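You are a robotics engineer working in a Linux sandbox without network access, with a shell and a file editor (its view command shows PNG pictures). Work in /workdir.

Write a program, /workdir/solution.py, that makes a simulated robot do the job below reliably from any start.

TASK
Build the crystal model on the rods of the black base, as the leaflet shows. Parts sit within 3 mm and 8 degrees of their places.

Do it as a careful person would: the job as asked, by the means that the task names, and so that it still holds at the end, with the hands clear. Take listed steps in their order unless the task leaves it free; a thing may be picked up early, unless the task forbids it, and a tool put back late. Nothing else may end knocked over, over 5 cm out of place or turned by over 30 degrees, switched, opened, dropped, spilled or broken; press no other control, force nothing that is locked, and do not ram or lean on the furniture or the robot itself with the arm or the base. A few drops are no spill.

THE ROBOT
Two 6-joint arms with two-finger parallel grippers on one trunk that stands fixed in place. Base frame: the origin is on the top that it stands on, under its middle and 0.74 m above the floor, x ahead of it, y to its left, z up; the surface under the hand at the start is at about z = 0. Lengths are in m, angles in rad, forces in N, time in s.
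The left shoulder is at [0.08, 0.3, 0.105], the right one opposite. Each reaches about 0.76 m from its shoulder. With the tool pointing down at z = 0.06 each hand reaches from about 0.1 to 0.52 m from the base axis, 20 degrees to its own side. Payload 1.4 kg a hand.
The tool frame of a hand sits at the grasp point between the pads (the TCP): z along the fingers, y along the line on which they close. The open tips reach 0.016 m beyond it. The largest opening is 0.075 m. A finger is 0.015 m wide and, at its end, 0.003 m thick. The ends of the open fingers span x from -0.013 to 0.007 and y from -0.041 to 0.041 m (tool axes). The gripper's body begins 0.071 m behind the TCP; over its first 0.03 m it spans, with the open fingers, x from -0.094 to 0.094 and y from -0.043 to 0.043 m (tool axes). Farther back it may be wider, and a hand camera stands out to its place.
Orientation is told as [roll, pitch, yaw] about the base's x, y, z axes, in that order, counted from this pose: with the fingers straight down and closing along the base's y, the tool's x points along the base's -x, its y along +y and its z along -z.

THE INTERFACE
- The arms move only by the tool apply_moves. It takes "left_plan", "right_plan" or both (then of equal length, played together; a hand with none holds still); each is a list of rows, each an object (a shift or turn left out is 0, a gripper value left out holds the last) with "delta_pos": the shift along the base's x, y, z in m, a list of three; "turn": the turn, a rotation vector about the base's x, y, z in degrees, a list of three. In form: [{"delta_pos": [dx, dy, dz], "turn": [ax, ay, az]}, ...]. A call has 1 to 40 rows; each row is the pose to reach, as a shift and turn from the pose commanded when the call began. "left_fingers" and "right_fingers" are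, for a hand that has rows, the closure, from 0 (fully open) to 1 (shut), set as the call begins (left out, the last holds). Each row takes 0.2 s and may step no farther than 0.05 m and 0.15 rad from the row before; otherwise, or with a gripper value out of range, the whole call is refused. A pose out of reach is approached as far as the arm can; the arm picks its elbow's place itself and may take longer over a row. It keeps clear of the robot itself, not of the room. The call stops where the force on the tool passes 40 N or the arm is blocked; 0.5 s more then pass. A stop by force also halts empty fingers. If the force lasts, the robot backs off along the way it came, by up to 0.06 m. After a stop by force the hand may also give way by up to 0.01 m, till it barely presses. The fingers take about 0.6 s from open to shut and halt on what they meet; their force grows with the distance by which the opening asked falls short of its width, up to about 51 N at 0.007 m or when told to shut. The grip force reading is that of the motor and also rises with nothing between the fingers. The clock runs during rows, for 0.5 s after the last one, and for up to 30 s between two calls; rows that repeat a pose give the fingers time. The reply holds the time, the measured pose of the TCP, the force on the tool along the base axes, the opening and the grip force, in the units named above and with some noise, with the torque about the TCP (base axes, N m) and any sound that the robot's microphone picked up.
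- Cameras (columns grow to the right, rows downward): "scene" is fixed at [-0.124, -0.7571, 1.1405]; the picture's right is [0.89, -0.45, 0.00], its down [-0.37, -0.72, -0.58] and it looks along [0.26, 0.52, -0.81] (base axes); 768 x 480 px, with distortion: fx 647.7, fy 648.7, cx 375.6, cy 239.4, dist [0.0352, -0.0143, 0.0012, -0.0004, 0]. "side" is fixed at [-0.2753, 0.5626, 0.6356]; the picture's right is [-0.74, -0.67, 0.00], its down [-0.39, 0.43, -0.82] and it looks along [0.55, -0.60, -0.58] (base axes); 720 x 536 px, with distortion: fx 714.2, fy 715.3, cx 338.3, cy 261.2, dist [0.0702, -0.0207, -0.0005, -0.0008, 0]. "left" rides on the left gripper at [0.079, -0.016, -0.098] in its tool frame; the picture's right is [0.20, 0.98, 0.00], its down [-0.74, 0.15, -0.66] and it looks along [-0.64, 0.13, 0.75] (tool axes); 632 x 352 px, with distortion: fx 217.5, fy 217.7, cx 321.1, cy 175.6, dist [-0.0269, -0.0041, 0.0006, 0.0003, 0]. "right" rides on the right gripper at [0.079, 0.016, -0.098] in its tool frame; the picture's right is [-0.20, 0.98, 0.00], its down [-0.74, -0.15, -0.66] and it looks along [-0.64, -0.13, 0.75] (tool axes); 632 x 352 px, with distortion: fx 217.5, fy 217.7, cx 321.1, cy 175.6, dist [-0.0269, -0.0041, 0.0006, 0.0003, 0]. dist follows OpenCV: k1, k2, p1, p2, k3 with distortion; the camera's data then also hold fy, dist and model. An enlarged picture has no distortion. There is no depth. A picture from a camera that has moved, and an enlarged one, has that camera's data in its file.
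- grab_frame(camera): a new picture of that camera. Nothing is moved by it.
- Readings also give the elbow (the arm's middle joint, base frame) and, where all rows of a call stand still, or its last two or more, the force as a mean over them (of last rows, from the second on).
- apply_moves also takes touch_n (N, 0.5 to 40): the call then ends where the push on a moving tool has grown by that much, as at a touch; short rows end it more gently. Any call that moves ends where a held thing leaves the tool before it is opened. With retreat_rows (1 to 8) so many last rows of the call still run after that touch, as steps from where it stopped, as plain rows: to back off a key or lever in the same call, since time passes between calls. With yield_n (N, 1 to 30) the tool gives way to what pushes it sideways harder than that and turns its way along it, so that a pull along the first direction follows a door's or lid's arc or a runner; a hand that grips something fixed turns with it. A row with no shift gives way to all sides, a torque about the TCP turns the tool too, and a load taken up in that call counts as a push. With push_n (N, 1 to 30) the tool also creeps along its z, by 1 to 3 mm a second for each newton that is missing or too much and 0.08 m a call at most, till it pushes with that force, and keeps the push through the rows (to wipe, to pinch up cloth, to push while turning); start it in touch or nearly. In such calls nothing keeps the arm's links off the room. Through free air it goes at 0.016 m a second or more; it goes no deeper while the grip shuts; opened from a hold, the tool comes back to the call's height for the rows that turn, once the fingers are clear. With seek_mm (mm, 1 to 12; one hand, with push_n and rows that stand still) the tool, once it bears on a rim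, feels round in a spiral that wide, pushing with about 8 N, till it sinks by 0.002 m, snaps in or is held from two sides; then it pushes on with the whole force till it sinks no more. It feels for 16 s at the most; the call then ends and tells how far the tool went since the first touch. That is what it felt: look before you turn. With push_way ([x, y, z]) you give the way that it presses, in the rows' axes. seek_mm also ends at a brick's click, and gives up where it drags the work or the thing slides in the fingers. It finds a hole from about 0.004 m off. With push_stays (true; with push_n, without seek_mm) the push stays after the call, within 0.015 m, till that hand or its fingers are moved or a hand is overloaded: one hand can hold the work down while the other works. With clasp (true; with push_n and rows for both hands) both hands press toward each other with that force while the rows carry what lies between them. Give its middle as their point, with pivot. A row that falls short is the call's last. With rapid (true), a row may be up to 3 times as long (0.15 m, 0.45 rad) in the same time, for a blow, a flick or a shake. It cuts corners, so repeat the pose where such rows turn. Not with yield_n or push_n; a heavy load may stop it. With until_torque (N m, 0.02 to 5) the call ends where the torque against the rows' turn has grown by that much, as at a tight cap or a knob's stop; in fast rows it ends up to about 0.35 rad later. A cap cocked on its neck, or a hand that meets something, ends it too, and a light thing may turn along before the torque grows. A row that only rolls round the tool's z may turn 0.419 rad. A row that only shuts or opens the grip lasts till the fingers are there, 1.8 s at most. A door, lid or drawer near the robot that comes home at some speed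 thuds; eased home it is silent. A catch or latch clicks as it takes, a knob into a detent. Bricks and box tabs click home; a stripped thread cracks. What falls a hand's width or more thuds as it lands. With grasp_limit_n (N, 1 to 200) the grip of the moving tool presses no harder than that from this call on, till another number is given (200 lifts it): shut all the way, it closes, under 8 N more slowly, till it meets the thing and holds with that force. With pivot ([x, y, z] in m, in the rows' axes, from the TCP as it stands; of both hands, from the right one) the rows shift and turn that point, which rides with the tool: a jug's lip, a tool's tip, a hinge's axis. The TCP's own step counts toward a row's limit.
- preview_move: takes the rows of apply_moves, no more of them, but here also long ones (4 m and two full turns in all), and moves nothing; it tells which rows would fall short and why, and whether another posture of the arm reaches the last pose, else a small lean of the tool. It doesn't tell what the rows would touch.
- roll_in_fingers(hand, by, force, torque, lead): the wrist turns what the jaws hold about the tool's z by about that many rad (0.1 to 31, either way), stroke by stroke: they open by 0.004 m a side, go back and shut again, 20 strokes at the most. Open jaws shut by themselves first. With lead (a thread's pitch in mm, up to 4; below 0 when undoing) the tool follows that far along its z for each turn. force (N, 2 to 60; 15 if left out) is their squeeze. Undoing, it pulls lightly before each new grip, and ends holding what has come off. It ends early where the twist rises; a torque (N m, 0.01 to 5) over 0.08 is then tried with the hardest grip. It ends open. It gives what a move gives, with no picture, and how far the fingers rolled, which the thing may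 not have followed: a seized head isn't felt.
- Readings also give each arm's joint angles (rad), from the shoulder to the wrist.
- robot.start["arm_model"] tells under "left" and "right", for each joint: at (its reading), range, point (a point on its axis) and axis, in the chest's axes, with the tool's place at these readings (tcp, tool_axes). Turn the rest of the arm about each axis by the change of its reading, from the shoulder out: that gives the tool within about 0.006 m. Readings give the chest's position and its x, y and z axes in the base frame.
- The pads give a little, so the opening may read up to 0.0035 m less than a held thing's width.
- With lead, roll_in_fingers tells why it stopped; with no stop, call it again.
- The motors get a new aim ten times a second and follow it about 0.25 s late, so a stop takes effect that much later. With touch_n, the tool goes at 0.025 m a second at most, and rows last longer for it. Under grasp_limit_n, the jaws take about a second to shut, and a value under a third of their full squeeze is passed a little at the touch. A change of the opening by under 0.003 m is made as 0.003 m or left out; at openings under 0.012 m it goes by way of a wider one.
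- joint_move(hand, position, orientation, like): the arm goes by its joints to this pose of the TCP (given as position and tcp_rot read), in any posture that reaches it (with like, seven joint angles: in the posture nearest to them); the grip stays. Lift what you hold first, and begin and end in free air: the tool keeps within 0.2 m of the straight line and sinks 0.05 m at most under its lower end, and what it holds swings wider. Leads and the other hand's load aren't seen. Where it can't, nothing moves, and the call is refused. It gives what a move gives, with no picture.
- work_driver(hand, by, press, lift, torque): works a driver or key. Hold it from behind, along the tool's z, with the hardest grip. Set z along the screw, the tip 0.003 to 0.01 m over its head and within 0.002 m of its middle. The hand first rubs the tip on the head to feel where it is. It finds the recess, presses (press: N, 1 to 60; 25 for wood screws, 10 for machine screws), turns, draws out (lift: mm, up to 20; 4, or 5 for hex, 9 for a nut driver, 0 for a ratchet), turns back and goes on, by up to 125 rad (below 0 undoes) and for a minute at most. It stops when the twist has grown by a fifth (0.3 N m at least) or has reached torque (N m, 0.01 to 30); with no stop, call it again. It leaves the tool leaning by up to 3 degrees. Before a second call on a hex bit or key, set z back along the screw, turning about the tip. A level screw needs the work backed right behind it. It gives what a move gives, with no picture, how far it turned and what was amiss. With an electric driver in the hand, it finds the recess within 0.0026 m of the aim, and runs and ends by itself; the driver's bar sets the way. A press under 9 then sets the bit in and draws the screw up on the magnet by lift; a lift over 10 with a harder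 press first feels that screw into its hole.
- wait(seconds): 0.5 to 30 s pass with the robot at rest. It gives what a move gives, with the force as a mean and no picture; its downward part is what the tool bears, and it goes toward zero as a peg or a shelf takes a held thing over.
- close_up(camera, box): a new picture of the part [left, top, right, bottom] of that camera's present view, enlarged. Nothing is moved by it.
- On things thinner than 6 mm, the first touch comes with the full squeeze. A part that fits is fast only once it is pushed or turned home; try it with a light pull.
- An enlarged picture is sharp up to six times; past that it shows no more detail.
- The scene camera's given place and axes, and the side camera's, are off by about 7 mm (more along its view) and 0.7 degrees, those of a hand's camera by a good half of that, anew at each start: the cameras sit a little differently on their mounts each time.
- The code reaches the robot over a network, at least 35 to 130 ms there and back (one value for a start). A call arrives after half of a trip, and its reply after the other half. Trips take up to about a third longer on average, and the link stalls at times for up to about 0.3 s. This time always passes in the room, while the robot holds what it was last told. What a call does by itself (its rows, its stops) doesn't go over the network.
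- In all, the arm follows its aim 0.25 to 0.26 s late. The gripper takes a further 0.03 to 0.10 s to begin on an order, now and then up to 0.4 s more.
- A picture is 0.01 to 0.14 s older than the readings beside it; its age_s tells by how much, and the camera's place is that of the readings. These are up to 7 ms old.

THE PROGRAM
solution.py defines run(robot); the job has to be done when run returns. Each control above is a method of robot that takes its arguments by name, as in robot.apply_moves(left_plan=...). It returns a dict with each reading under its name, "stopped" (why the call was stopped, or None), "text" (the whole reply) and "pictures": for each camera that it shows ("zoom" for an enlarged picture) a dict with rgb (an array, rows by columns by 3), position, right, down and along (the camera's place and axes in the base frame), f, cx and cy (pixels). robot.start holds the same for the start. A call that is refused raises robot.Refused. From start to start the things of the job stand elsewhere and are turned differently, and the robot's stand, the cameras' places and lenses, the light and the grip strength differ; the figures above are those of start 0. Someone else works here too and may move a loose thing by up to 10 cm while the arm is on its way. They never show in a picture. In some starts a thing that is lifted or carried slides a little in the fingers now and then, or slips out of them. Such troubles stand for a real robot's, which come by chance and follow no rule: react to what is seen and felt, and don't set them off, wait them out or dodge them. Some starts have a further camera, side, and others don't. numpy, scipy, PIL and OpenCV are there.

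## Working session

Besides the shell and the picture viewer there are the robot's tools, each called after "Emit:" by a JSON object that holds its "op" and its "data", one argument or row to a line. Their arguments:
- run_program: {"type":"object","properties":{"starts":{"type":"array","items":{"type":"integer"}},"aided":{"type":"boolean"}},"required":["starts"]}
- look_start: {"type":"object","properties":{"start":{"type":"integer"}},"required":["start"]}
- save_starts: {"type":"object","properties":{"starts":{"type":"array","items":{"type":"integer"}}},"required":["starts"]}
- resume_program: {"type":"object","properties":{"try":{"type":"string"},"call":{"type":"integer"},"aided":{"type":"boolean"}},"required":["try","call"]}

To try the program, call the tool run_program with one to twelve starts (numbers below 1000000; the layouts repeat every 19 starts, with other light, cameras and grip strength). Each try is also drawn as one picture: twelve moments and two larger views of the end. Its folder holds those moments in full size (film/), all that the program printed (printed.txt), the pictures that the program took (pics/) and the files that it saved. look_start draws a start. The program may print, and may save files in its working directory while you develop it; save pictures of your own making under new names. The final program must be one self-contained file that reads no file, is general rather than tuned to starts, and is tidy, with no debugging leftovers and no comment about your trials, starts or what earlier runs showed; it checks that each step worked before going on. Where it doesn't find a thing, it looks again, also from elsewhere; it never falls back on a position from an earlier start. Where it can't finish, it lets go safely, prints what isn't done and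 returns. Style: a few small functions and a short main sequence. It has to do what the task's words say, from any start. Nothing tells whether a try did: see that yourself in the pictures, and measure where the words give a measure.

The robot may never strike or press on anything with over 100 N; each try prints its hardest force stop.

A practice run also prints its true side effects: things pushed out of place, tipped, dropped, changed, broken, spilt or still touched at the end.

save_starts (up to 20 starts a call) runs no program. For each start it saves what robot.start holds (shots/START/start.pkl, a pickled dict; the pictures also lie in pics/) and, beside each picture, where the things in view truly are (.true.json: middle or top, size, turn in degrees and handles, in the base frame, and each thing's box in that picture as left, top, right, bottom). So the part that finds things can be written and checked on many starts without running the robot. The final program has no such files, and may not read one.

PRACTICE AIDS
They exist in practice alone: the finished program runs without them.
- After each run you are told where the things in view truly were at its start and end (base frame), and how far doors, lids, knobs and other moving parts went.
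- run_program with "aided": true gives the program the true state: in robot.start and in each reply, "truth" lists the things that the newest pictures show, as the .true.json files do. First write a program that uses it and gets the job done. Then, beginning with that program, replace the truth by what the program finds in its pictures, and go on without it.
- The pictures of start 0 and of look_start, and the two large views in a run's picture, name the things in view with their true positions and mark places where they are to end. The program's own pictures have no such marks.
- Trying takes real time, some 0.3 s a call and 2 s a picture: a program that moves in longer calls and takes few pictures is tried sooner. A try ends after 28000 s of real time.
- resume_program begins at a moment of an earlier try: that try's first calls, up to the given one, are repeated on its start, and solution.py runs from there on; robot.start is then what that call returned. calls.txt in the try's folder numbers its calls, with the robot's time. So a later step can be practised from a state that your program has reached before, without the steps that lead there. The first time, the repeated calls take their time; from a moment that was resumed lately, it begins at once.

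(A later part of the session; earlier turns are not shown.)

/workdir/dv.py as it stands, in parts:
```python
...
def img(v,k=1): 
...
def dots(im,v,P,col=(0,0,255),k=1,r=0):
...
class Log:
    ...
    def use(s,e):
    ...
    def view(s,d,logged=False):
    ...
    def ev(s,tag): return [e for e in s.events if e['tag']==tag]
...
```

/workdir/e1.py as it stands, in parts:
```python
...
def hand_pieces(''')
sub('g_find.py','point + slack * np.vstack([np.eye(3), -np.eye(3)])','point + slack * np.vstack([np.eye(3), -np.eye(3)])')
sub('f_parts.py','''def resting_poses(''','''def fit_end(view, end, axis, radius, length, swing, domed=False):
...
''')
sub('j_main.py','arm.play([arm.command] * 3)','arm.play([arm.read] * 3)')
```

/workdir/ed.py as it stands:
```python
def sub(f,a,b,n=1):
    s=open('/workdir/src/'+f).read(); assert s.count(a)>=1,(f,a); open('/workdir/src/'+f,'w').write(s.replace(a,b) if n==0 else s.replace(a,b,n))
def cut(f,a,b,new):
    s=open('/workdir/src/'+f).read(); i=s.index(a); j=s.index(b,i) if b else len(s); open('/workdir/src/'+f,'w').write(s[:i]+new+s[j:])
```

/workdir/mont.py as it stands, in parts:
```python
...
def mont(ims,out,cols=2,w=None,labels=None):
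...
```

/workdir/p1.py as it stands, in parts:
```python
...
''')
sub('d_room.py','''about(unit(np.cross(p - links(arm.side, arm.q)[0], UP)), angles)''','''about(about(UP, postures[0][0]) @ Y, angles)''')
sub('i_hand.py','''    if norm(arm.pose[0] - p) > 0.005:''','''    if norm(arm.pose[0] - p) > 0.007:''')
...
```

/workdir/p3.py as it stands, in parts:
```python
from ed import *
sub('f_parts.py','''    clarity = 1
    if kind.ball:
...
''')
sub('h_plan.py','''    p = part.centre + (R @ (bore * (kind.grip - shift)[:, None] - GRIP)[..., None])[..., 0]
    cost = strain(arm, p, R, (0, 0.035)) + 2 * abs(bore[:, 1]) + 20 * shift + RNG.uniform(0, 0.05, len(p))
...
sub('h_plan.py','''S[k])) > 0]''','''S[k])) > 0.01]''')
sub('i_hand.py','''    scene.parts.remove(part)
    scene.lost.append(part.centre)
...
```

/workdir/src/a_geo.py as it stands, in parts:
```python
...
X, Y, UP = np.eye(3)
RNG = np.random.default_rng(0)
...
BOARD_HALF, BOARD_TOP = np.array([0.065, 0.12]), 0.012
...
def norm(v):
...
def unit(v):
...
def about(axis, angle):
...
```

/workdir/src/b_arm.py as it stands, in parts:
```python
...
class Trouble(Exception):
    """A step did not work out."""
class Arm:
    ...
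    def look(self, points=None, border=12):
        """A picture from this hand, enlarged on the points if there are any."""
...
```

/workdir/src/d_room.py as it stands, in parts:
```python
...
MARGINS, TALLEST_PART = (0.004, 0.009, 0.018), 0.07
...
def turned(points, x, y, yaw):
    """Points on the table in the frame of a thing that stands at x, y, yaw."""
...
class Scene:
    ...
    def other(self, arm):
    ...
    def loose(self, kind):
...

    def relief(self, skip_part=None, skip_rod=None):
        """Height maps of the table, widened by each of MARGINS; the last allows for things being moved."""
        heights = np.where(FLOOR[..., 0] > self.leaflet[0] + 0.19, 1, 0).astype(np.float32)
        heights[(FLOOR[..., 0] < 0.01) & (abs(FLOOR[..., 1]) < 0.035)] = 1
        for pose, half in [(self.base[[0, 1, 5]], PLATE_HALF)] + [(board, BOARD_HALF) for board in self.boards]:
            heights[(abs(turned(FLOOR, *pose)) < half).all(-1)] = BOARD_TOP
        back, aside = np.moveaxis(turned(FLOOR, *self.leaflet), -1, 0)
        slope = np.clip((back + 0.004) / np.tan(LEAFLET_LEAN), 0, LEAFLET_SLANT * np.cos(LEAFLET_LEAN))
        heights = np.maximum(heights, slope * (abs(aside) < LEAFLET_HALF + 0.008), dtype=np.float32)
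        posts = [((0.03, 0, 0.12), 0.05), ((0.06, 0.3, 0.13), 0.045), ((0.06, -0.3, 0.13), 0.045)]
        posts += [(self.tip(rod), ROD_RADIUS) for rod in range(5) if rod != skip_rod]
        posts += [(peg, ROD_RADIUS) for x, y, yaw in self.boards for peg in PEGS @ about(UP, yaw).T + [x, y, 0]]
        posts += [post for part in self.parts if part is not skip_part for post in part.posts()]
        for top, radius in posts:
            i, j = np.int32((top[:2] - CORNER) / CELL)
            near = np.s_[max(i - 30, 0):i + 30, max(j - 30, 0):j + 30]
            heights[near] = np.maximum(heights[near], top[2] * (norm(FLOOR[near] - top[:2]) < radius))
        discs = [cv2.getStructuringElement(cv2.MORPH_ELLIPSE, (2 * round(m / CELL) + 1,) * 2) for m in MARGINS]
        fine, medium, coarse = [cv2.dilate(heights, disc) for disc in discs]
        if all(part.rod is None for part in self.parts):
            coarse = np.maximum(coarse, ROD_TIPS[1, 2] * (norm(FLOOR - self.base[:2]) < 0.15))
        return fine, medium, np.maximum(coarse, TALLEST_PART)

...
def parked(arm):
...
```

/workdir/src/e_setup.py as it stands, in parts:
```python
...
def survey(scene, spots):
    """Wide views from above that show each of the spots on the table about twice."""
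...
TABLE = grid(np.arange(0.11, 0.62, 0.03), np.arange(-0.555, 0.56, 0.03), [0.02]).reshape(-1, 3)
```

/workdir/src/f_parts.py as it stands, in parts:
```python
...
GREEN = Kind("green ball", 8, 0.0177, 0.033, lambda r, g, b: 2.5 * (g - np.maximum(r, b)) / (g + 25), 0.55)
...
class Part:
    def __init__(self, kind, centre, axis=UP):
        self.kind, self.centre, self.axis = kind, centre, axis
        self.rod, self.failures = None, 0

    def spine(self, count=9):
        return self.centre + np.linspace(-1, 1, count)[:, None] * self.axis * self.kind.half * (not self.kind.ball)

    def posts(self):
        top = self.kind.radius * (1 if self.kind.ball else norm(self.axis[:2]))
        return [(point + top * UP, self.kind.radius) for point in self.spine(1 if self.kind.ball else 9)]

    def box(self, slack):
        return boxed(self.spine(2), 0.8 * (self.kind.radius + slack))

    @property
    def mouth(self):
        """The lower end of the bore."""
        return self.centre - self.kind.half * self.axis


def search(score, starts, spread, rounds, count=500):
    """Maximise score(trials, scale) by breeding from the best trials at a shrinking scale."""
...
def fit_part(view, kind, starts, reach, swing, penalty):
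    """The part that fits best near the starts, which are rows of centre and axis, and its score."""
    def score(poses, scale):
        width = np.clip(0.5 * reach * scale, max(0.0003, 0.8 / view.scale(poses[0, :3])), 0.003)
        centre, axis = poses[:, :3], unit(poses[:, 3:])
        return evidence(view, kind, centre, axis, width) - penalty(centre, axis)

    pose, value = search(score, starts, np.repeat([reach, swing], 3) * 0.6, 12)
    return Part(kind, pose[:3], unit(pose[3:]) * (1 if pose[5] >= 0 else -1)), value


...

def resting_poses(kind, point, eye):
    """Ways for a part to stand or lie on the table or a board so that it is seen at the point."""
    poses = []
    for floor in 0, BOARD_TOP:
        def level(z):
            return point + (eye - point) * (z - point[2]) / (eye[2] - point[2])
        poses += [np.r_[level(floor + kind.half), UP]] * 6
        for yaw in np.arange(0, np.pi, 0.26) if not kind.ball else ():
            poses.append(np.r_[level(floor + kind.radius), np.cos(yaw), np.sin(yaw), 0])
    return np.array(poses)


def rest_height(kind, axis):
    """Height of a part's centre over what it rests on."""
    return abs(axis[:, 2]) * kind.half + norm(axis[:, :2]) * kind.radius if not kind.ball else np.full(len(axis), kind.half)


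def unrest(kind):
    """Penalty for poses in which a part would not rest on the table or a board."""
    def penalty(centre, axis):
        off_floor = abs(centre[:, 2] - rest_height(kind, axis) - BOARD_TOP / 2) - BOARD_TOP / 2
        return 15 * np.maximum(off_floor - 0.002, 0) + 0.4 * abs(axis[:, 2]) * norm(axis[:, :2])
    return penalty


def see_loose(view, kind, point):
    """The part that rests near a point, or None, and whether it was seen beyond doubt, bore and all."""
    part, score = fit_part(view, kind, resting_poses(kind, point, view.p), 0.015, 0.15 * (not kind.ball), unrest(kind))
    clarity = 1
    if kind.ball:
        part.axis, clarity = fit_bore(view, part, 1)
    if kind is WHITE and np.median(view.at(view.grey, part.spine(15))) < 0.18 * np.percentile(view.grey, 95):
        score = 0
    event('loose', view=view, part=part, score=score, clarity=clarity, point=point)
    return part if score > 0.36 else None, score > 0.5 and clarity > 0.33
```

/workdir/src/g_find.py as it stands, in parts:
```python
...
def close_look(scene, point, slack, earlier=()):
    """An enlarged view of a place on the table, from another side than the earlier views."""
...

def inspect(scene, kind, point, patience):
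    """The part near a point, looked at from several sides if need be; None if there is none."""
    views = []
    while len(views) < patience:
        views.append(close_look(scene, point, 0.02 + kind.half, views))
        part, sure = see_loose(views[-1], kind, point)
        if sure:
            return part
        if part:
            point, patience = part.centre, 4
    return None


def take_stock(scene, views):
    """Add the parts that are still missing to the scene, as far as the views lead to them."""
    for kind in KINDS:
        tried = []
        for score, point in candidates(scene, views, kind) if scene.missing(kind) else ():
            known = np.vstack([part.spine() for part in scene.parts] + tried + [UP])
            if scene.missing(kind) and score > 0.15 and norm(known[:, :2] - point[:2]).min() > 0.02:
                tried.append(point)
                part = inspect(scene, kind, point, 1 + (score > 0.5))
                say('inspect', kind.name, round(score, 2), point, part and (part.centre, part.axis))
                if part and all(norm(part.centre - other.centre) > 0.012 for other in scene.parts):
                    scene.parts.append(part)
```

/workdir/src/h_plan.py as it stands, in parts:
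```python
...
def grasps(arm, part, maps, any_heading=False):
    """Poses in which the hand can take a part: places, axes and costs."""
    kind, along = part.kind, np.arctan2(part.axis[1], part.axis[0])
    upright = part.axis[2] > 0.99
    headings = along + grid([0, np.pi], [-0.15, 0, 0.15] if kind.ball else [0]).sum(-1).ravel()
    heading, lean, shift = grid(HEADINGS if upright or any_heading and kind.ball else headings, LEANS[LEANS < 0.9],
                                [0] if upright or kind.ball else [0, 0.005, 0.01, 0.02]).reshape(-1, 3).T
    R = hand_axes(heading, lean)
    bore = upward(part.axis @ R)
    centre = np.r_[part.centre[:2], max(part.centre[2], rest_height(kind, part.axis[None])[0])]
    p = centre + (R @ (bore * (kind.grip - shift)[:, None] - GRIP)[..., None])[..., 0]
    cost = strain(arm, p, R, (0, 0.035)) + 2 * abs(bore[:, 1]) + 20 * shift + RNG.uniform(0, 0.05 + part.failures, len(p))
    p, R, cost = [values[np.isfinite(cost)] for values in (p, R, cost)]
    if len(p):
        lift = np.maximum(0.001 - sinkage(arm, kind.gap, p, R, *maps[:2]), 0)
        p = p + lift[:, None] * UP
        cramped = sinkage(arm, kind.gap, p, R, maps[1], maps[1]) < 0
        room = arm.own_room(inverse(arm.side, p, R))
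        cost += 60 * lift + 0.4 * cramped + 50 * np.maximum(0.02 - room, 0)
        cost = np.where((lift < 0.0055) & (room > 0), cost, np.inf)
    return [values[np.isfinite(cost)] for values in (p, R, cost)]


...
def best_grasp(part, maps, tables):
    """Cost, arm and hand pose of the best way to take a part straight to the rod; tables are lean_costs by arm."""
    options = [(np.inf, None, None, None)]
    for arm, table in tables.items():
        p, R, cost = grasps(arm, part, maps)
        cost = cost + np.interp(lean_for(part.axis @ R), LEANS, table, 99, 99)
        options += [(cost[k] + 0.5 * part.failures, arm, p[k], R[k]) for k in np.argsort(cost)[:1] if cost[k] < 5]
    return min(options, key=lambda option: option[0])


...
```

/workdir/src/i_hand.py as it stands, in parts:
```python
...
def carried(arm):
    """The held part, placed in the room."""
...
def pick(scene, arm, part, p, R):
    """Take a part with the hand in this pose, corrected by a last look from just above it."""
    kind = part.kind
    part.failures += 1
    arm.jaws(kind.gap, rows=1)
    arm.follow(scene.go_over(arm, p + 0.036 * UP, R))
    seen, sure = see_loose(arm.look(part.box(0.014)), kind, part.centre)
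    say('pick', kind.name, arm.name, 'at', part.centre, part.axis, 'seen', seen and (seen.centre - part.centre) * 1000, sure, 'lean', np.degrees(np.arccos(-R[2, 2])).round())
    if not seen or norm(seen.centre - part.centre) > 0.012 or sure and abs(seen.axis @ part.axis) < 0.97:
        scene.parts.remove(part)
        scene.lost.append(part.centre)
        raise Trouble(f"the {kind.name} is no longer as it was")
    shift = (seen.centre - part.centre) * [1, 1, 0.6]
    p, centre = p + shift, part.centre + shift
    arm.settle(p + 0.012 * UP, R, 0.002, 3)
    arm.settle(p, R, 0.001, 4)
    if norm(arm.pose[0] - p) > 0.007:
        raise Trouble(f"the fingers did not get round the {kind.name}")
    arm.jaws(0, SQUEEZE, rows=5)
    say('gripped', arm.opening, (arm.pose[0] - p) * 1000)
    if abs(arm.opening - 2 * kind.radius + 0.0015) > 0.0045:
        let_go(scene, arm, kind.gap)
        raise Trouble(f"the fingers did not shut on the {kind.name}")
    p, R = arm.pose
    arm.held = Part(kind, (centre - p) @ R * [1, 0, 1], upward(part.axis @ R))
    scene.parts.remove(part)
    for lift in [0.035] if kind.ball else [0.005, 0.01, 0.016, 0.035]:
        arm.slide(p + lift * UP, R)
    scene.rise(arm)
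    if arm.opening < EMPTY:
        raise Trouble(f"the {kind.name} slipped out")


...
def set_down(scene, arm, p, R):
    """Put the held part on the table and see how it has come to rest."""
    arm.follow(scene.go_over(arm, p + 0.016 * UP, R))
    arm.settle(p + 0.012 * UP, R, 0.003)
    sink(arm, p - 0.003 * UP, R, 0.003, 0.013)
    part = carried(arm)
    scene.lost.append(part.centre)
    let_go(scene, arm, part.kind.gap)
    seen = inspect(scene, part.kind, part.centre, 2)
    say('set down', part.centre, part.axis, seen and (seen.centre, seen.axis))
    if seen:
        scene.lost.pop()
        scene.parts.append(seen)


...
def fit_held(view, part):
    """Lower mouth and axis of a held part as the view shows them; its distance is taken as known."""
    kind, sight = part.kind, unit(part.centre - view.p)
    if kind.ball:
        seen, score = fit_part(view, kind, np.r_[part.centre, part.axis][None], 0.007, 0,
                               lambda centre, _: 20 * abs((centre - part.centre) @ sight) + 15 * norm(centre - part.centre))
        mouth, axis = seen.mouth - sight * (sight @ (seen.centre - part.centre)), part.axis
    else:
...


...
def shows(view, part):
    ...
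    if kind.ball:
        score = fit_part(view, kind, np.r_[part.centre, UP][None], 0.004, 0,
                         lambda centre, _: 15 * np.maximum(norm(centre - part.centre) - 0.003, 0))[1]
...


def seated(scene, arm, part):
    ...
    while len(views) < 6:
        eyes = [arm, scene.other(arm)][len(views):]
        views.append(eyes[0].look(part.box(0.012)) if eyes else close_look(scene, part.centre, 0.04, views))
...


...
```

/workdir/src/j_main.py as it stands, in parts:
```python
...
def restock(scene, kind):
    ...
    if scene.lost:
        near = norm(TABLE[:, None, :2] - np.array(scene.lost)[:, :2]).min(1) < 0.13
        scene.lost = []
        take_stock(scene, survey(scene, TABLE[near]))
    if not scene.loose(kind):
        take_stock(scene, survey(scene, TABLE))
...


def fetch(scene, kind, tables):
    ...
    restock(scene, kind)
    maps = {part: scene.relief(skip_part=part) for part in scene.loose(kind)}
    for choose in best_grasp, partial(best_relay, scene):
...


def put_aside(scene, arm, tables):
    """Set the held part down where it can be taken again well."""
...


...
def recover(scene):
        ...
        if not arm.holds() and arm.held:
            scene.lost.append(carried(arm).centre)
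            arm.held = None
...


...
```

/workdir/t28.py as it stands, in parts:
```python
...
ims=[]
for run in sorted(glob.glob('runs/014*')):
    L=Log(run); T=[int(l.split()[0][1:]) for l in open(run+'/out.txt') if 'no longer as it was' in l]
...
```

View /workdir/runs/014_start67/film.png

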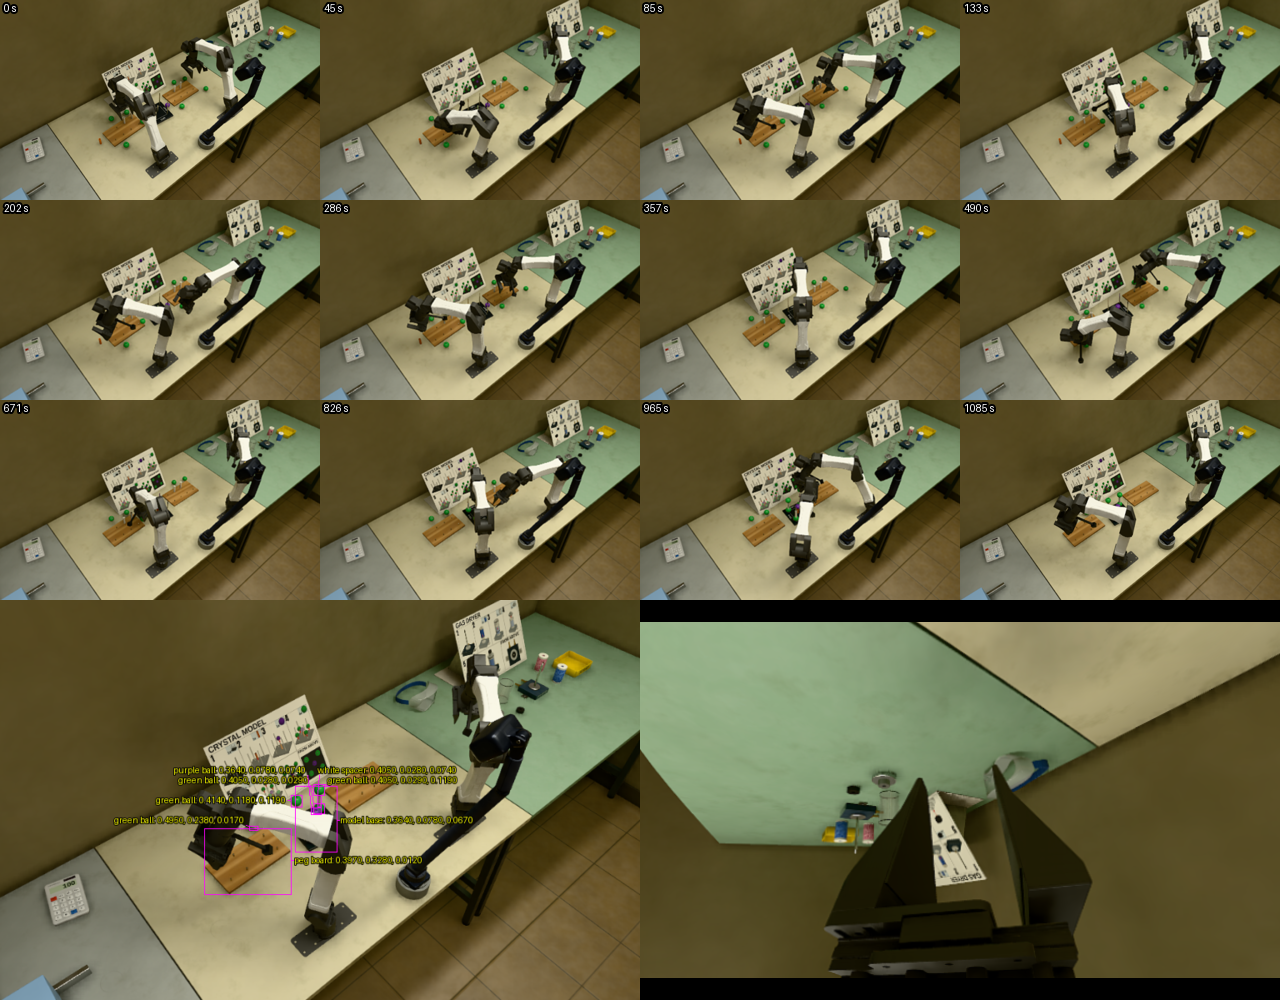

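```bash
cd /workdir && cat > t29.py <<'E'
from dv import *
ims=[]
for run in sorted(glob.glob('runs/014*')):
    L=Log(run); L.use(L.ev('stock')[-1]); S=L.scene
    foot=np.r_[S.leaflet[:2],0]+np.linspace(-.21,.21,85)[:,None]*(about(UP,S.leaflet[2])@Y)
    back=[(turned(p.centre,*S.leaflet)[0].round(3),p) for p in S.parts if abs(turned(p.centre,*S.leaflet)[1])<0.23]
    b,P=max(back,key=lambda o:o[0]); print(run[-2:],S.leaflet,b,P.centre)
    es=[e for e in L.ev('loose') if e['call']<=L.ev('stock')[-1]['call'] and norm(e['part']['centre']-P.centre)<0.01]
    for e in es[-(2 if '67' in run else 1):]:
        v=L.view(e['view'],True); im=img(v); dots(im,v,foot,r=2); cv2.putText(im,'%s %.3f'%(run[-2:],b),(5,25),0,0.8,(0,255,255),2); 
        if b>-0.06: ims.append(im)
mont(ims,'v/a.png',3,450)
E
python3 t29.py
```

```text
67 [0.5123 0.0752 0.105 ] -0.005 [0.4879 0.2548 0.0144]
68 [ 0.5458 -0.0174  0.045 ] -0.023 [0.5152 0.1494 0.0219]
69 [0.4825 0.0345 0.015 ] -0.027 [0.4545 0.0667 0.0195]
70 [ 0.5405 -0.0663 -0.03  ] -0.076 [0.4672 0.0336 0.0216]
71 [ 0.4822  0.1245 -0.06  ] -0.037 [0.448  0.1658 0.0145]
72 [0.5402 0.0488 0.    ] -0.101 [ 0.4396 -0.1387  0.04  ]
73 [ 0.5337  0.0935 -0.12  ] -0.027 [ 0.4934 -0.0188  0.0145]
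74 [ 0.4868 -0.0456  0.06  ] -0.101 [ 0.3943 -0.1926  0.0391]
75 [0.4961 0.0098 0.075 ] -0.055 [0.4269 0.1965 0.0385]
76 [ 0.4356 -0.0979  0.03  ] -0.063 [ 0.3776 -0.2581  0.0145]
77 [0.536  0.0299 0.015 ] -0.028 [0.5047 0.2191 0.0145]
96 [0.5343 0.0283 0.015 ] -0.028 [0.5035 0.2174 0.0145]
```

View /workdir/v/a.png

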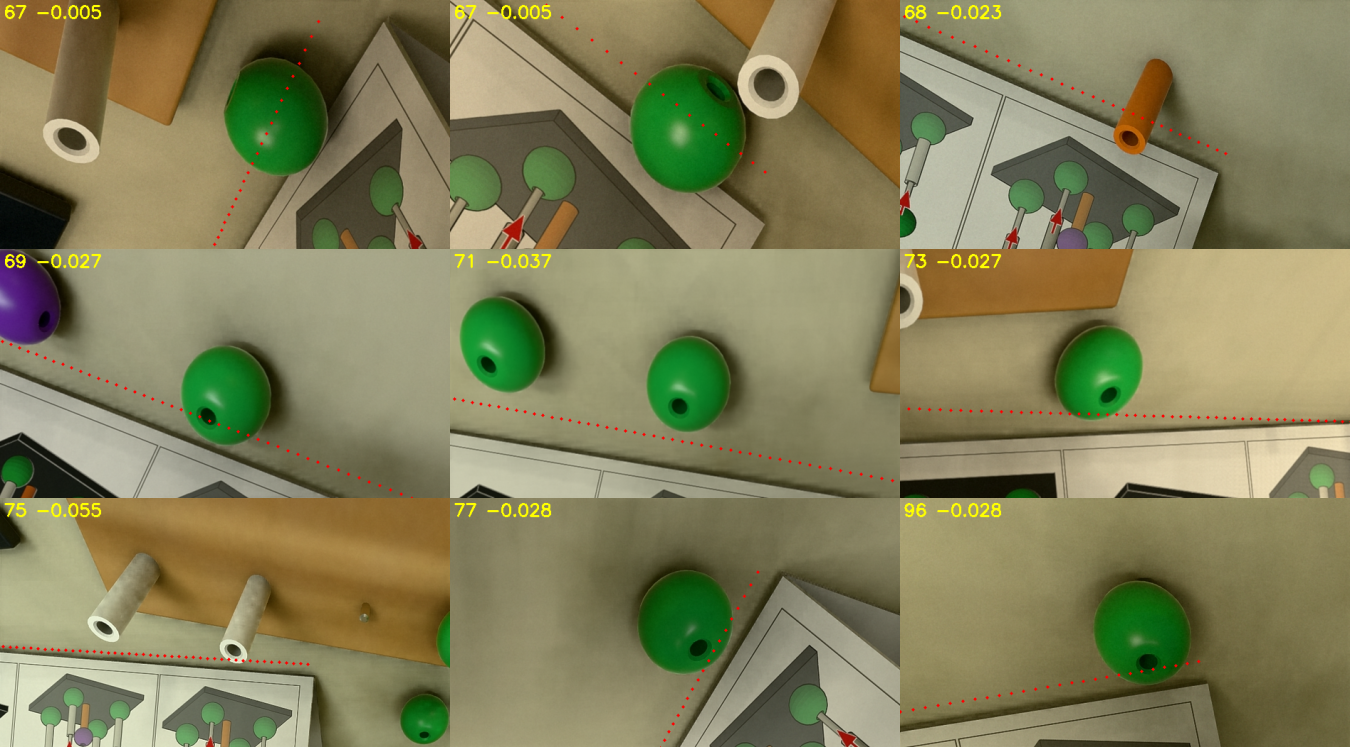

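```bash
cd /workdir && grep "sight base\|TROUBLE\|\] base\|MISSED\|STOPPED\|SOUND" runs/014_start69/out.txt | cut -c1-150; grep -h "MISSED\|STOPPED\|SOUND" runs/014_start*/out.txt | cut -c1-150; grep -B12 "TROUBLE" runs/014_start69/out.txt | cut -c1-150;  grep -B4 -A3 "no free way" runs/014_start70/out.txt | cut -c1-150; for r in runs/014*; do echo -n "$r gauges $(grep -c '\] gauge' $r/out.txt) seat $(grep -c 'seated?' $r/out.txt) setdown $(grep -c 'set down' $r/out.txt) | "; grep 'seated?' $r/out.txt | awk '{print $7,$8}' | awk '(NF==2 && $1<=0.25 && $2<=0.4)||(NF==1 && $1<=0.5){printf "(%s %s) ",$1,$2}'; echo; done
```

```text
[4 9s cpu4 real25] sight base left 0.2 [ 0.3164  0.0558 -0.0021 -0.0348  0.0082  0.1153] 0.97
[8 21s cpu5 real39] sight base left 0.05 [ 0.2634  0.0848 -0.0104 -0.0928  0.0097  0.0925] 0.29
[9 21s cpu7 real44] sight base left 0.15 [ 0.2443  0.083  -0.0106 -0.0718  0.031   0.0949] 0.48
[12 28s cpu8 real53] sight base left 0.05 [ 0.2555  0.0933 -0.004   0.0013  0.029   0.1006] 0.86
[15 36s cpu9 real64] sight base left 0.05 [ 0.2672  0.097  -0.0022 -0.025   0.0327  0.0958] 0.9
[18 41s cpu10 real74] sight base left 0.05 [ 0.271   0.0963  0.     -0.0408  0.0104  0.0992] 0.94
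[21 46s cpu11 real83] sight base left 0.05 [ 0.2667  0.0872 -0.0041 -0.0116  0.0064  0.1109] 0.73
[24 54s cpu12 real95] sight base left 0.05 [ 0.2556  0.1031 -0.0052 -0.0112  0.0133  0.1047] 0.91
[27 58s cpu13 real101] sight base left 0.05 [ 0.259   0.1005 -0.0037 -0.0545  0.011   0.104 ] 0.99
[30 63s cpu14 real111] sight base left 0.05 [ 0.265   0.0944 -0.0022 -0.0199  0.0369  0.0957] 0.94
[34 72s cpu16 real125] sight base right 0.05 [ 0.2478  0.095  -0.0072  0.0175  0.0667 -0.0009] 0.93
[37 78s cpu17 real136] sight base right 0.05 [ 0.2598  0.1028  0.0121  0.0362  0.0512 -0.0209] 0.94
[40 86s cpu18 real151] sight base right 0.05 [ 0.2444  0.0959  0.0024  0.0211  0.0701 -0.0091] 0.94
[43 90s cpu19 real158] sight base right 0.05 [ 0.2445  0.0815  0.0007 -0.0316  0.0592 -0.0034] 0.82
[47 99s cpu20 real170] sight base right 0.05 [ 0.2522  0.0948 -0.0034  0.0242  0.0646 -0.0147] 0.96
[50 103s cpu21 real175] sight base right 0.05 [ 0.2486  0.1003  0.0021  0.0284  0.0637 -0.007 ] 1.0
[53 108s cpu22 real184] sight base right 0.05 [ 0.2419  0.0916 -0.0041  0.0107  0.0742 -0.0051] 0.82
[54 114s cpu24 real192] base [0.2575 0.1005 0.     0.     0.     0.0252] (array([ 0.6, -0.3,  0.1,  1. ,  0.1, -5.5]), array([-2.4, -1.3, -4.9,  3.4, 
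[519 782s cpu88 real1160] TROUBLE the white spacer could not be lined up with the rod
[526 794s cpu89 real1174] sight base right 0.12 [ 0.2563  0.1001  0.0004  0.0147 -0.007   0.0313] 0.61
[275 431s cpu57 real656] MISSED [ 0.2525 -0.7371 -6.4309]
[510 775s cpu87 real1149]    held left [-0.2387 -0.6865 -0.1   ] 0.3 0.13
[510 775s cpu87 real1149] gauge change [ 0.8772  5.6087 -4.2081] tilt 1.0 held [ 1.7345 -0.4734 18.3674] 25.8
[513 777s cpu88 real1152]    rod right [ 1.3683 -0.5796  2.2538] 0.43
[513 777s cpu88 real1152]    held right [-0.1927  0.0814  0.2375] 0.4 0.41
[514 777s cpu88 real1153]    rod left [0.5994 1.4306 4.0087] 0.3
[514 777s cpu88 real1153]    held left [0.5839 1.6163 0.263 ] 0.5 0.12
[514 777s cpu88 real1153] gauge change [-0.8834 -6.0155  4.2714] tilt 0.7 held [ 2.0801  1.4506 17.9471] 25.3
[517 780s cpu88 real1157]    rod right [ 1.352  -0.5733  3.0521] 0.39
[517 780s cpu88 real1157]    held right [ 0.8057 -0.354   0.2383] 0.2 0.38
[518 780s cpu88 real1158]    rod left [-0.1276 -0.3726  2.7665] 0.39
[518 780s cpu88 real1159]    held left [-0.2711 -0.819   0.3834] 0.3 0.17
[518 780s cpu88 real1159] gauge change [-1.3756 -0.6612 -0.1138] tilt 0.4 held [ 1.6475  0.4597 17.6995] 25.6
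[519 782s cpu88 real1160] TROUBLE the white spacer could not be lined up with the rod
[266 441s cpu59 real643] seated? left 0.72
[270 448s cpu61 real654] pick green ball right at [ 0.4135 -0.4632  0.03  ] [0.0064 0.0015 1.    ] seen [-1.0356 -1.6729 -0.3581] False lean 50.0
[274 454s cpu61 real661] gripped 0.0342 [-0.5305 -0.173  -1.1058]
[276 458s cpu61 real666] approach green ball 3 cost 0.33 heading 50.0 lean 50.0 depth 0.106 of 0.121
[276 458s cpu62 real668] TROUBLE no free way for the left arm
[284 471s cpu64 real692] sight base left 0.12 [ 0.4325 -0.0922 -0.0025  0.0003 -0.0121  0.004 ] 0.59
[284 471s cpu64 real692] approach green ball 3 cost 0.49 heading 70.0 lean 50.0 depth 0.106 of 0.121
[287 487s cpu65 real717] watcher 201 cost [1.07 1.12] elev 22.0 dist 0.266
runs/014_start67 gauges 25 seat 19 setdown 1 | (0.33 ) (0.28 ) (0.25 ) (0.17 ) (0.21 ) (0.33 ) 
runs/014_start68 gauges 25 seat 20 setdown 0 | (0.15 ) (0.45 ) (0.12 ) (0.36 ) (0.32 ) (0.39 ) 
runs/014_start69 gauges 27 seat 21 setdown 1 | (0.25 ) (0.0 ) (0.13 ) (0.0 ) (0.38 ) (0.43 ) (0.1 ) 
runs/014_start70 gauges 27 seat 22 setdown 0 | (0.0 ) (0.0 ) (0.41 ) (0.0 ) (0.16 ) (0.0 ) (0.24 0.0) (0.24 0.0) 
runs/014_start71 gauges 29 seat 20 setdown 0 | (0.41 ) (0.0 ) (0.34 ) (0.23 ) (0.0 ) (0.21 ) 
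runs/014_start72 gauges 29 seat 19 setdown 0 | (0.2 ) (0.28 ) (0.0 ) (0.0 ) (0.0 ) 
runs/014_start73 gauges 25 seat 20 setdown 0 | (0.33 ) (0.0 ) (0.06 ) (0.36 ) (0.35 ) (0.0 ) 
runs/014_start74 gauges 24 seat 22 setdown 0 | (0.3 ) (0.0 ) (0.25 ) (0.35 ) (0.14 ) (0.0 ) (0.18 ) (0.0 ) 
runs/014_start75 gauges 23 seat 22 setdown 0 | (0.5 ) (0.0 ) (0.05 ) (0.13 ) (0.11 ) (0.41 ) (0.29 ) (0.0 ) 
runs/014_start76 gauges 19 seat 22 setdown 0 | (0.03 ) (0.0 ) (0.16 ) (0.0 ) (0.39 ) (0.03 ) (0.0 ) (0.3 ) 
runs/014_start77 gauges 30 seat 24 setdown 2 | (0.06 ) (0.39 ) (0.15 ) (0.45 ) (0.26 ) (0.0 ) (0.5 ) (0.0 ) (0.21 0.0) (0.14 0.29) 
runs/014_start96 gauges 0 seat 0 setdown 1 | 
```

```bash
cd /workdir && cp -r src old/src_014 && cat > p4.py <<'E'
from ed import *
cut('f_parts.py','def resting_poses(','def rest_height(','''def resting_poses(kind, point, eye):
    """Groups of ways for a part to stand, or to lie, on the table or a board so that it is seen at the point."""
    def level(height):
        return [point + (eye - point) * (floor + height - point[2]) / (eye[2] - point[2]) for floor in (0, BOARD_TOP)]

    standing = [np.r_[centre, UP] for centre in level(kind.half)]
    lying = [np.r_[centre, axis] for centre in level(kind.radius) for axis in about(UP, np.arange(0, np.pi, 0.26)) @ X]
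    return [standing] if kind.ball else [standing, lying]


''')
cut('f_parts.py','def see_loose(','    clarity = 1','''def see_loose(view, guess):
    """The part that rests near the guessed one, or None, and whether it was seen beyond doubt, bore and all."""
    kind = guess.kind
    searches = [([guess.row], 0.007)] + [(poses, 0.015) for poses in resting_poses(kind, guess.centre, view.p)]
    part, score = max((fit_part(view, kind, poses, reach, 0.15 * (not kind.ball), unrest(kind)) for poses, reach in searches),
                      key=lambda fit: fit[1])
''')
sub('f_parts.py',"clarity=clarity, point=point","clarity=clarity, point=guess.centre")
sub('f_parts.py','pose, value = search(score, starts,','pose, value = search(score, np.array(starts),')
sub('f_parts.py','''    @property
    def mouth(self):''','''    @property
    def row(self):
        return np.r_[self.centre, self.axis]

    @property
    def mouth(self):''')
cut('g_find.py','def inspect(','def take_stock(','''def inspect(scene, guess, patience):
    """The part near the guessed one, looked at from several sides if need be; None if there is none."""
    views = []
    while len(views) < patience:
        views.append(close_look(scene, guess.centre, 0.02 + guess.kind.half, views))
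        part, sure = see_loose(views[-1], guess)
        if sure:
            return part
        if part:
            guess, patience = part, 4
    return None


''')
sub('g_find.py','inspect(scene, kind, point, 1 + (score > 0.5))','inspect(scene, Part(kind, point), 1 + (score > 0.5))')
sub('i_hand.py','inspect(scene, part.kind, part.centre, 2)','inspect(scene, part, 2)')
sub('i_hand.py','see_loose(arm.look(part.box(0.014)), kind, part.centre)','see_loose(arm.look(part.box(0.016)), part)')
sub('i_hand.py','''    if not seen or norm(seen.centre - part.centre) > 0.012 or sure and abs(seen.axis @ part.axis) < 0.97:
''','''    if not seen or norm(seen.centre - part.centre) > 0.02 or (sure or not kind.ball) and abs(seen.axis @ part.axis) < 0.97:
''')
sub('i_hand.py','''    shift = (seen.centre - part.centre) * [1, 1, 0.6]
    p, centre = p + shift, part.centre + shift
''','''    p = p + seen.centre - part.centre
''')
sub('i_hand.py','Part(kind, (centre - p) @ R','Part(kind, (seen.centre - p) @ R')
sub('i_hand.py','np.r_[part.centre, part.axis][None]','[part.row]')
sub('i_hand.py','np.r_[part.centre, UP][None]','[part.row]')
sub('i_hand.py','eyes = [arm, scene.other(arm)][len(views):]','eyes = [scene.other(arm), arm][len(views):]')
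sub('d_room.py','''    def relief(self, skip_part=None, skip_rod=None):
        """Height maps of the table, widened by each of MARGINS; the last allows for things being moved."""''','''    def relief(self, skip_part=None, skip_rod=None, trim=0):
        """Height maps of the table, widened by each of MARGINS; the last allows for things being moved.

        The boards and the leaflet, whose places are known less well, can be taken as smaller by trim."""''')
sub('d_room.py','[(board, BOARD_HALF) for board','[(board, BOARD_HALF - trim / 3) for board')
sub('d_room.py','(back + 0.004) / np.tan','(back - trim) / np.tan')
sub('d_room.py','LEAFLET_HALF + 0.008)','LEAFLET_HALF + 0.008 - trim / 2)')
cut('j_main.py','    maps = {part: scene.relief','def put_aside','''    for trim in 0, 0.008, 0.016:
        maps = {part: scene.relief(skip_part=part, trim=trim) for part in scene.loose(kind)}
        for choose in best_grasp, partial(best_relay, scene):
            (_, arm, *grasp), part = min(((choose(part, maps[part], tables), part) for part in maps), key=lambda o: o[0][0])
            if arm:
                pick(scene, arm, part, *grasp)
                return arm
    raise Trouble(f"no {kind.name} can be taken")


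''')
E
python3 p4.py; cat > t30.py <<'E'
from dv import *
import dv
for run in sorted(glob.glob('runs/014*'))[int(sys.argv[1])::2]:
    L=Log(run); T={int(l.split()[0][1:]):l for l in open(run+'/out.txt') if '] pick' in l}; out=[]
    for e in L.ev('loose'):
        if e['call'] not in T: continue
        P=L.part(e['part']); v=L.view(e['view'],True)
        ax=np.array(T[e['call']].split('[')[3].split(']')[0].split(),float)
        G=Part(P.kind,e['point'],unit(ax)); got={}
        def event(tag,**k): got.update(k)
        dv.event=event
        s,sure=see_loose(v,G); Q=got['part']
        if norm(Q.centre-P.centre)>0.003 or got['score']<0.42 or norm(Q.centre-G.centre)>0.011: print(run[-2:],e['call'],P.kind.name,'old',((P.centre-G.centre)*1000).round(),round(e['score'],2),'new',((Q.centre-G.centre)*1000).round(),round(got['score'],2),sure,round(abs(Q.axis@G.axis),2),flush=True)
E
(python3 t30.py 0 > /tmp/a.txt & python3 t30.py 1 > /tmp/b.txt; wait; cat /tmp/a.txt /tmp/b.txt)
cat > t29.py <<'E'
from dv import *
L=Log('014_start67'); L.use(L.ev('done')[-1]); S=L.scene; P=S.loose(GREEN)[0]
for a in S.arms: a.read=parked(a)-a.offsets
for trim in 0,.008,.016:
    m=S.relief(skip_part=P,trim=trim); print(trim,[len(grasps(a,P,m,True)[0]) for a in S.arms],[len(grasps(a,P,m)[0]) for a in S.arms])
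E
python3 t29.py
```

```text
71 276 green ball old [14.  2. 10.] 0.54 new [11.  3. 11.] 0.57 False 0.74
71 295 green ball old [ 2. 17.  0.] 0.11 new [-1. 21.  2.] 0.11 False 0.69
71 359 green ball old [ 8.  2. 11.] 0.59 new [ 8.  2. 11.] 0.59 False 0.68
71 379 green ball old [12.  4. 10.] 0.59 new [12.  4. 10.] 0.59 False 0.82
73 607 green ball old [8. 8. 1.] 0.68 new [7. 8. 2.] 0.68 True 1.0
75 289 green ball old [9. 3. 8.] 0.68 new [9. 2. 8.] 0.68 False 1.0
75 309 green ball old [ 6.  1. 10.] 0.69 new [ 6.  1. 10.] 0.69 False 0.86
75 509 white spacer old [ 28.  16. -24.] 0.39 new [ 5. -0.  4.] 0.5 False 1.0
70 211 green ball old [-50.  -0.  14.] 0.35 new [-54.  -3.  11.] 0.37 False 0.71
70 413 white spacer old [21. -1.  7.] 0.31 new [ 84. -35. -17.] 0.43 False 0.0
70 433 white spacer old [ 1. -2. -2.] 0.4 new [ 1. -2. -2.] 0.4 False 1.0
74 164 purple ball old [ 2.  1. -1.] 0.72 new [-0. -1.  1.] 0.72 True 1.0
74 207 green ball old [11. -2.  6.] 0.55 new [ 7. -1.  7.] 0.6 False 0.72
96 126 orange spacer old [-20.  -2.  17.] 0.39 new [-3. -1. -0.] 0.56 True 1.0
96 145 orange spacer old [-18.   1.  17.] 0.37 new [-1.  2. -0.] 0.61 True 1.0
96 163 orange spacer old [-20.  -3.  23.] 0.39 new [-1. -2. -0.] 0.61 True 1.0
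96 183 orange spacer old [-21.  -1.  19.] 0.39 new [-3. -0. -0.] 0.56 True 1.0
96 201 orange spacer old [-19.  -3.  18.] 0.39 new [-2. -2. -0.] 0.6 True 1.0
96 219 orange spacer old [-18.  -2.  18.] 0.39 new [-1. -1. -0.] 0.61 True 1.0
96 239 orange spacer old [-19.  -3.  19.] 0.4 new [-1. -2. -0.] 0.6 True 1.0
96 257 orange spacer old [-17.  -1.  18.] 0.37 new [ 1.  1. -0.] 0.61 True 1.0
96 275 orange spacer old [-19.  -2.  17.] 0.39 new [-1. -1. -0.] 0.61 True 1.0
96 293 orange spacer old [-20.  -3.  17.] 0.4 new [-3. -2. -0.] 0.56 True 1.0
96 311 orange spacer old [-21.  -2.  15.] 0.39 new [-3. -1. -3.] 0.57 True 1.0
0 [6, 0] [5, 0]
0.008 [20, 0] [15, 0]
0.016 [38, 0] [16, 0]
```

```bash
cd /workdir && cat > p5.py <<'E'
from ed import *
cut('f_parts.py','def unrest(kind):','def see_loose','''def unrest(guess, centre, axis):
    """Penalty for poses far from the guess, or in which a part would not rest on the table or a board."""
    off_floor = abs(centre[:, 2] - rest_height(guess.kind, axis) - BOARD_TOP / 2) - BOARD_TOP / 2
    astray = np.maximum(norm(centre - guess.centre) - 0.035, 0)
    return 15 * np.maximum(off_floor - 0.002, 0) + 0.4 * abs(axis[:, 2]) * norm(axis[:, :2]) + 2 * astray


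''')
cut('f_parts.py','    kind = guess.kind\n','    clarity = 1','''    kind, penalty = guess.kind, partial(unrest, guess)
    searches = [([guess.row], 0.007)] + [(poses, 0.015) for poses in resting_poses(kind, guess.centre, view.p)]
    fits = [fit_part(view, kind, poses, reach, 0.15 * (not kind.ball), penalty) for poses, reach in searches]
    part, score = max(fits, key=lambda fit: fit[1])
''')
sub('h_plan.py',' + 20 * shift + RNG.uniform(0, 0.05 + part.failures, len(p))\n',' + 20 * shift\n    cost -= RNG.gumbel(0, 0.005 + 0.15 * part.failures, len(p))\n')
sub('h_plan.py','0.5 * part.failures','1.2 * part.failures',0)
sub('i_hand.py','scene.lost.append(part.centre)','scene.lost.append(part)',0)
sub('j_main.py','scene.lost.append(carried(arm).centre)','scene.lost.append(carried(arm))')
sub('j_main.py','''        near = norm(TABLE[:, None, :2] - np.array(scene.lost)[:, :2]).min(1) < 0.13
        scene.lost = []
        take_stock(scene, survey(scene, TABLE[near]))
''','''        lost, known, scene.lost = scene.lost, len(scene.parts), []
        near = np.any([norm((TABLE - part.centre)[:, :2]) < 0.13 for part in lost], axis=0)
        take_stock(scene, survey(scene, TABLE[near]))
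        for part in scene.parts[known:]:
            part.failures = lost[-1].failures
''')
E
python3 p5.py; ./build.sh x4.py && python3 -c "import solution"; python3 t16.py plain 1 10 12
```

```text
1 [relay 1.1 t90>90] oR1.1/55 pR0.0/28 gL0.3/50 gR0.3/45 gL0.4/45 gL0.3/35 wL0.1/40 wR0.0/35 wR0.0/35 wL-0.0/30 gL0.0/35 gR0.0/30 gR0.1/39 gL0.5/28 18s
10 oL0.0/25 [relay 2.1 t83>59] pR0.0/24 gL0.3/50 gR0.3/45 gL0.3/45 gR0.4/35 wL-0.0/25 wR0.0/30 wL-0.0/25 wL0.0/35 gR0.1/40 gR0.0/30 gL0.4/48 [relay 1.7 t83>48] gL0.0/28 20s
12 oL0.1/25 [relay 1.7 t89>45] pR0.2/25 gR0.3/45 gL0.3/45 gL0.3/45 gL0.3/35 wR-0.0/30 wL-0.0/25 wL-0.0/25 wR0.0/30 gR-0.0/25 gL-0.0/25 gL0.0/20 gR-0.0/25 19s
```

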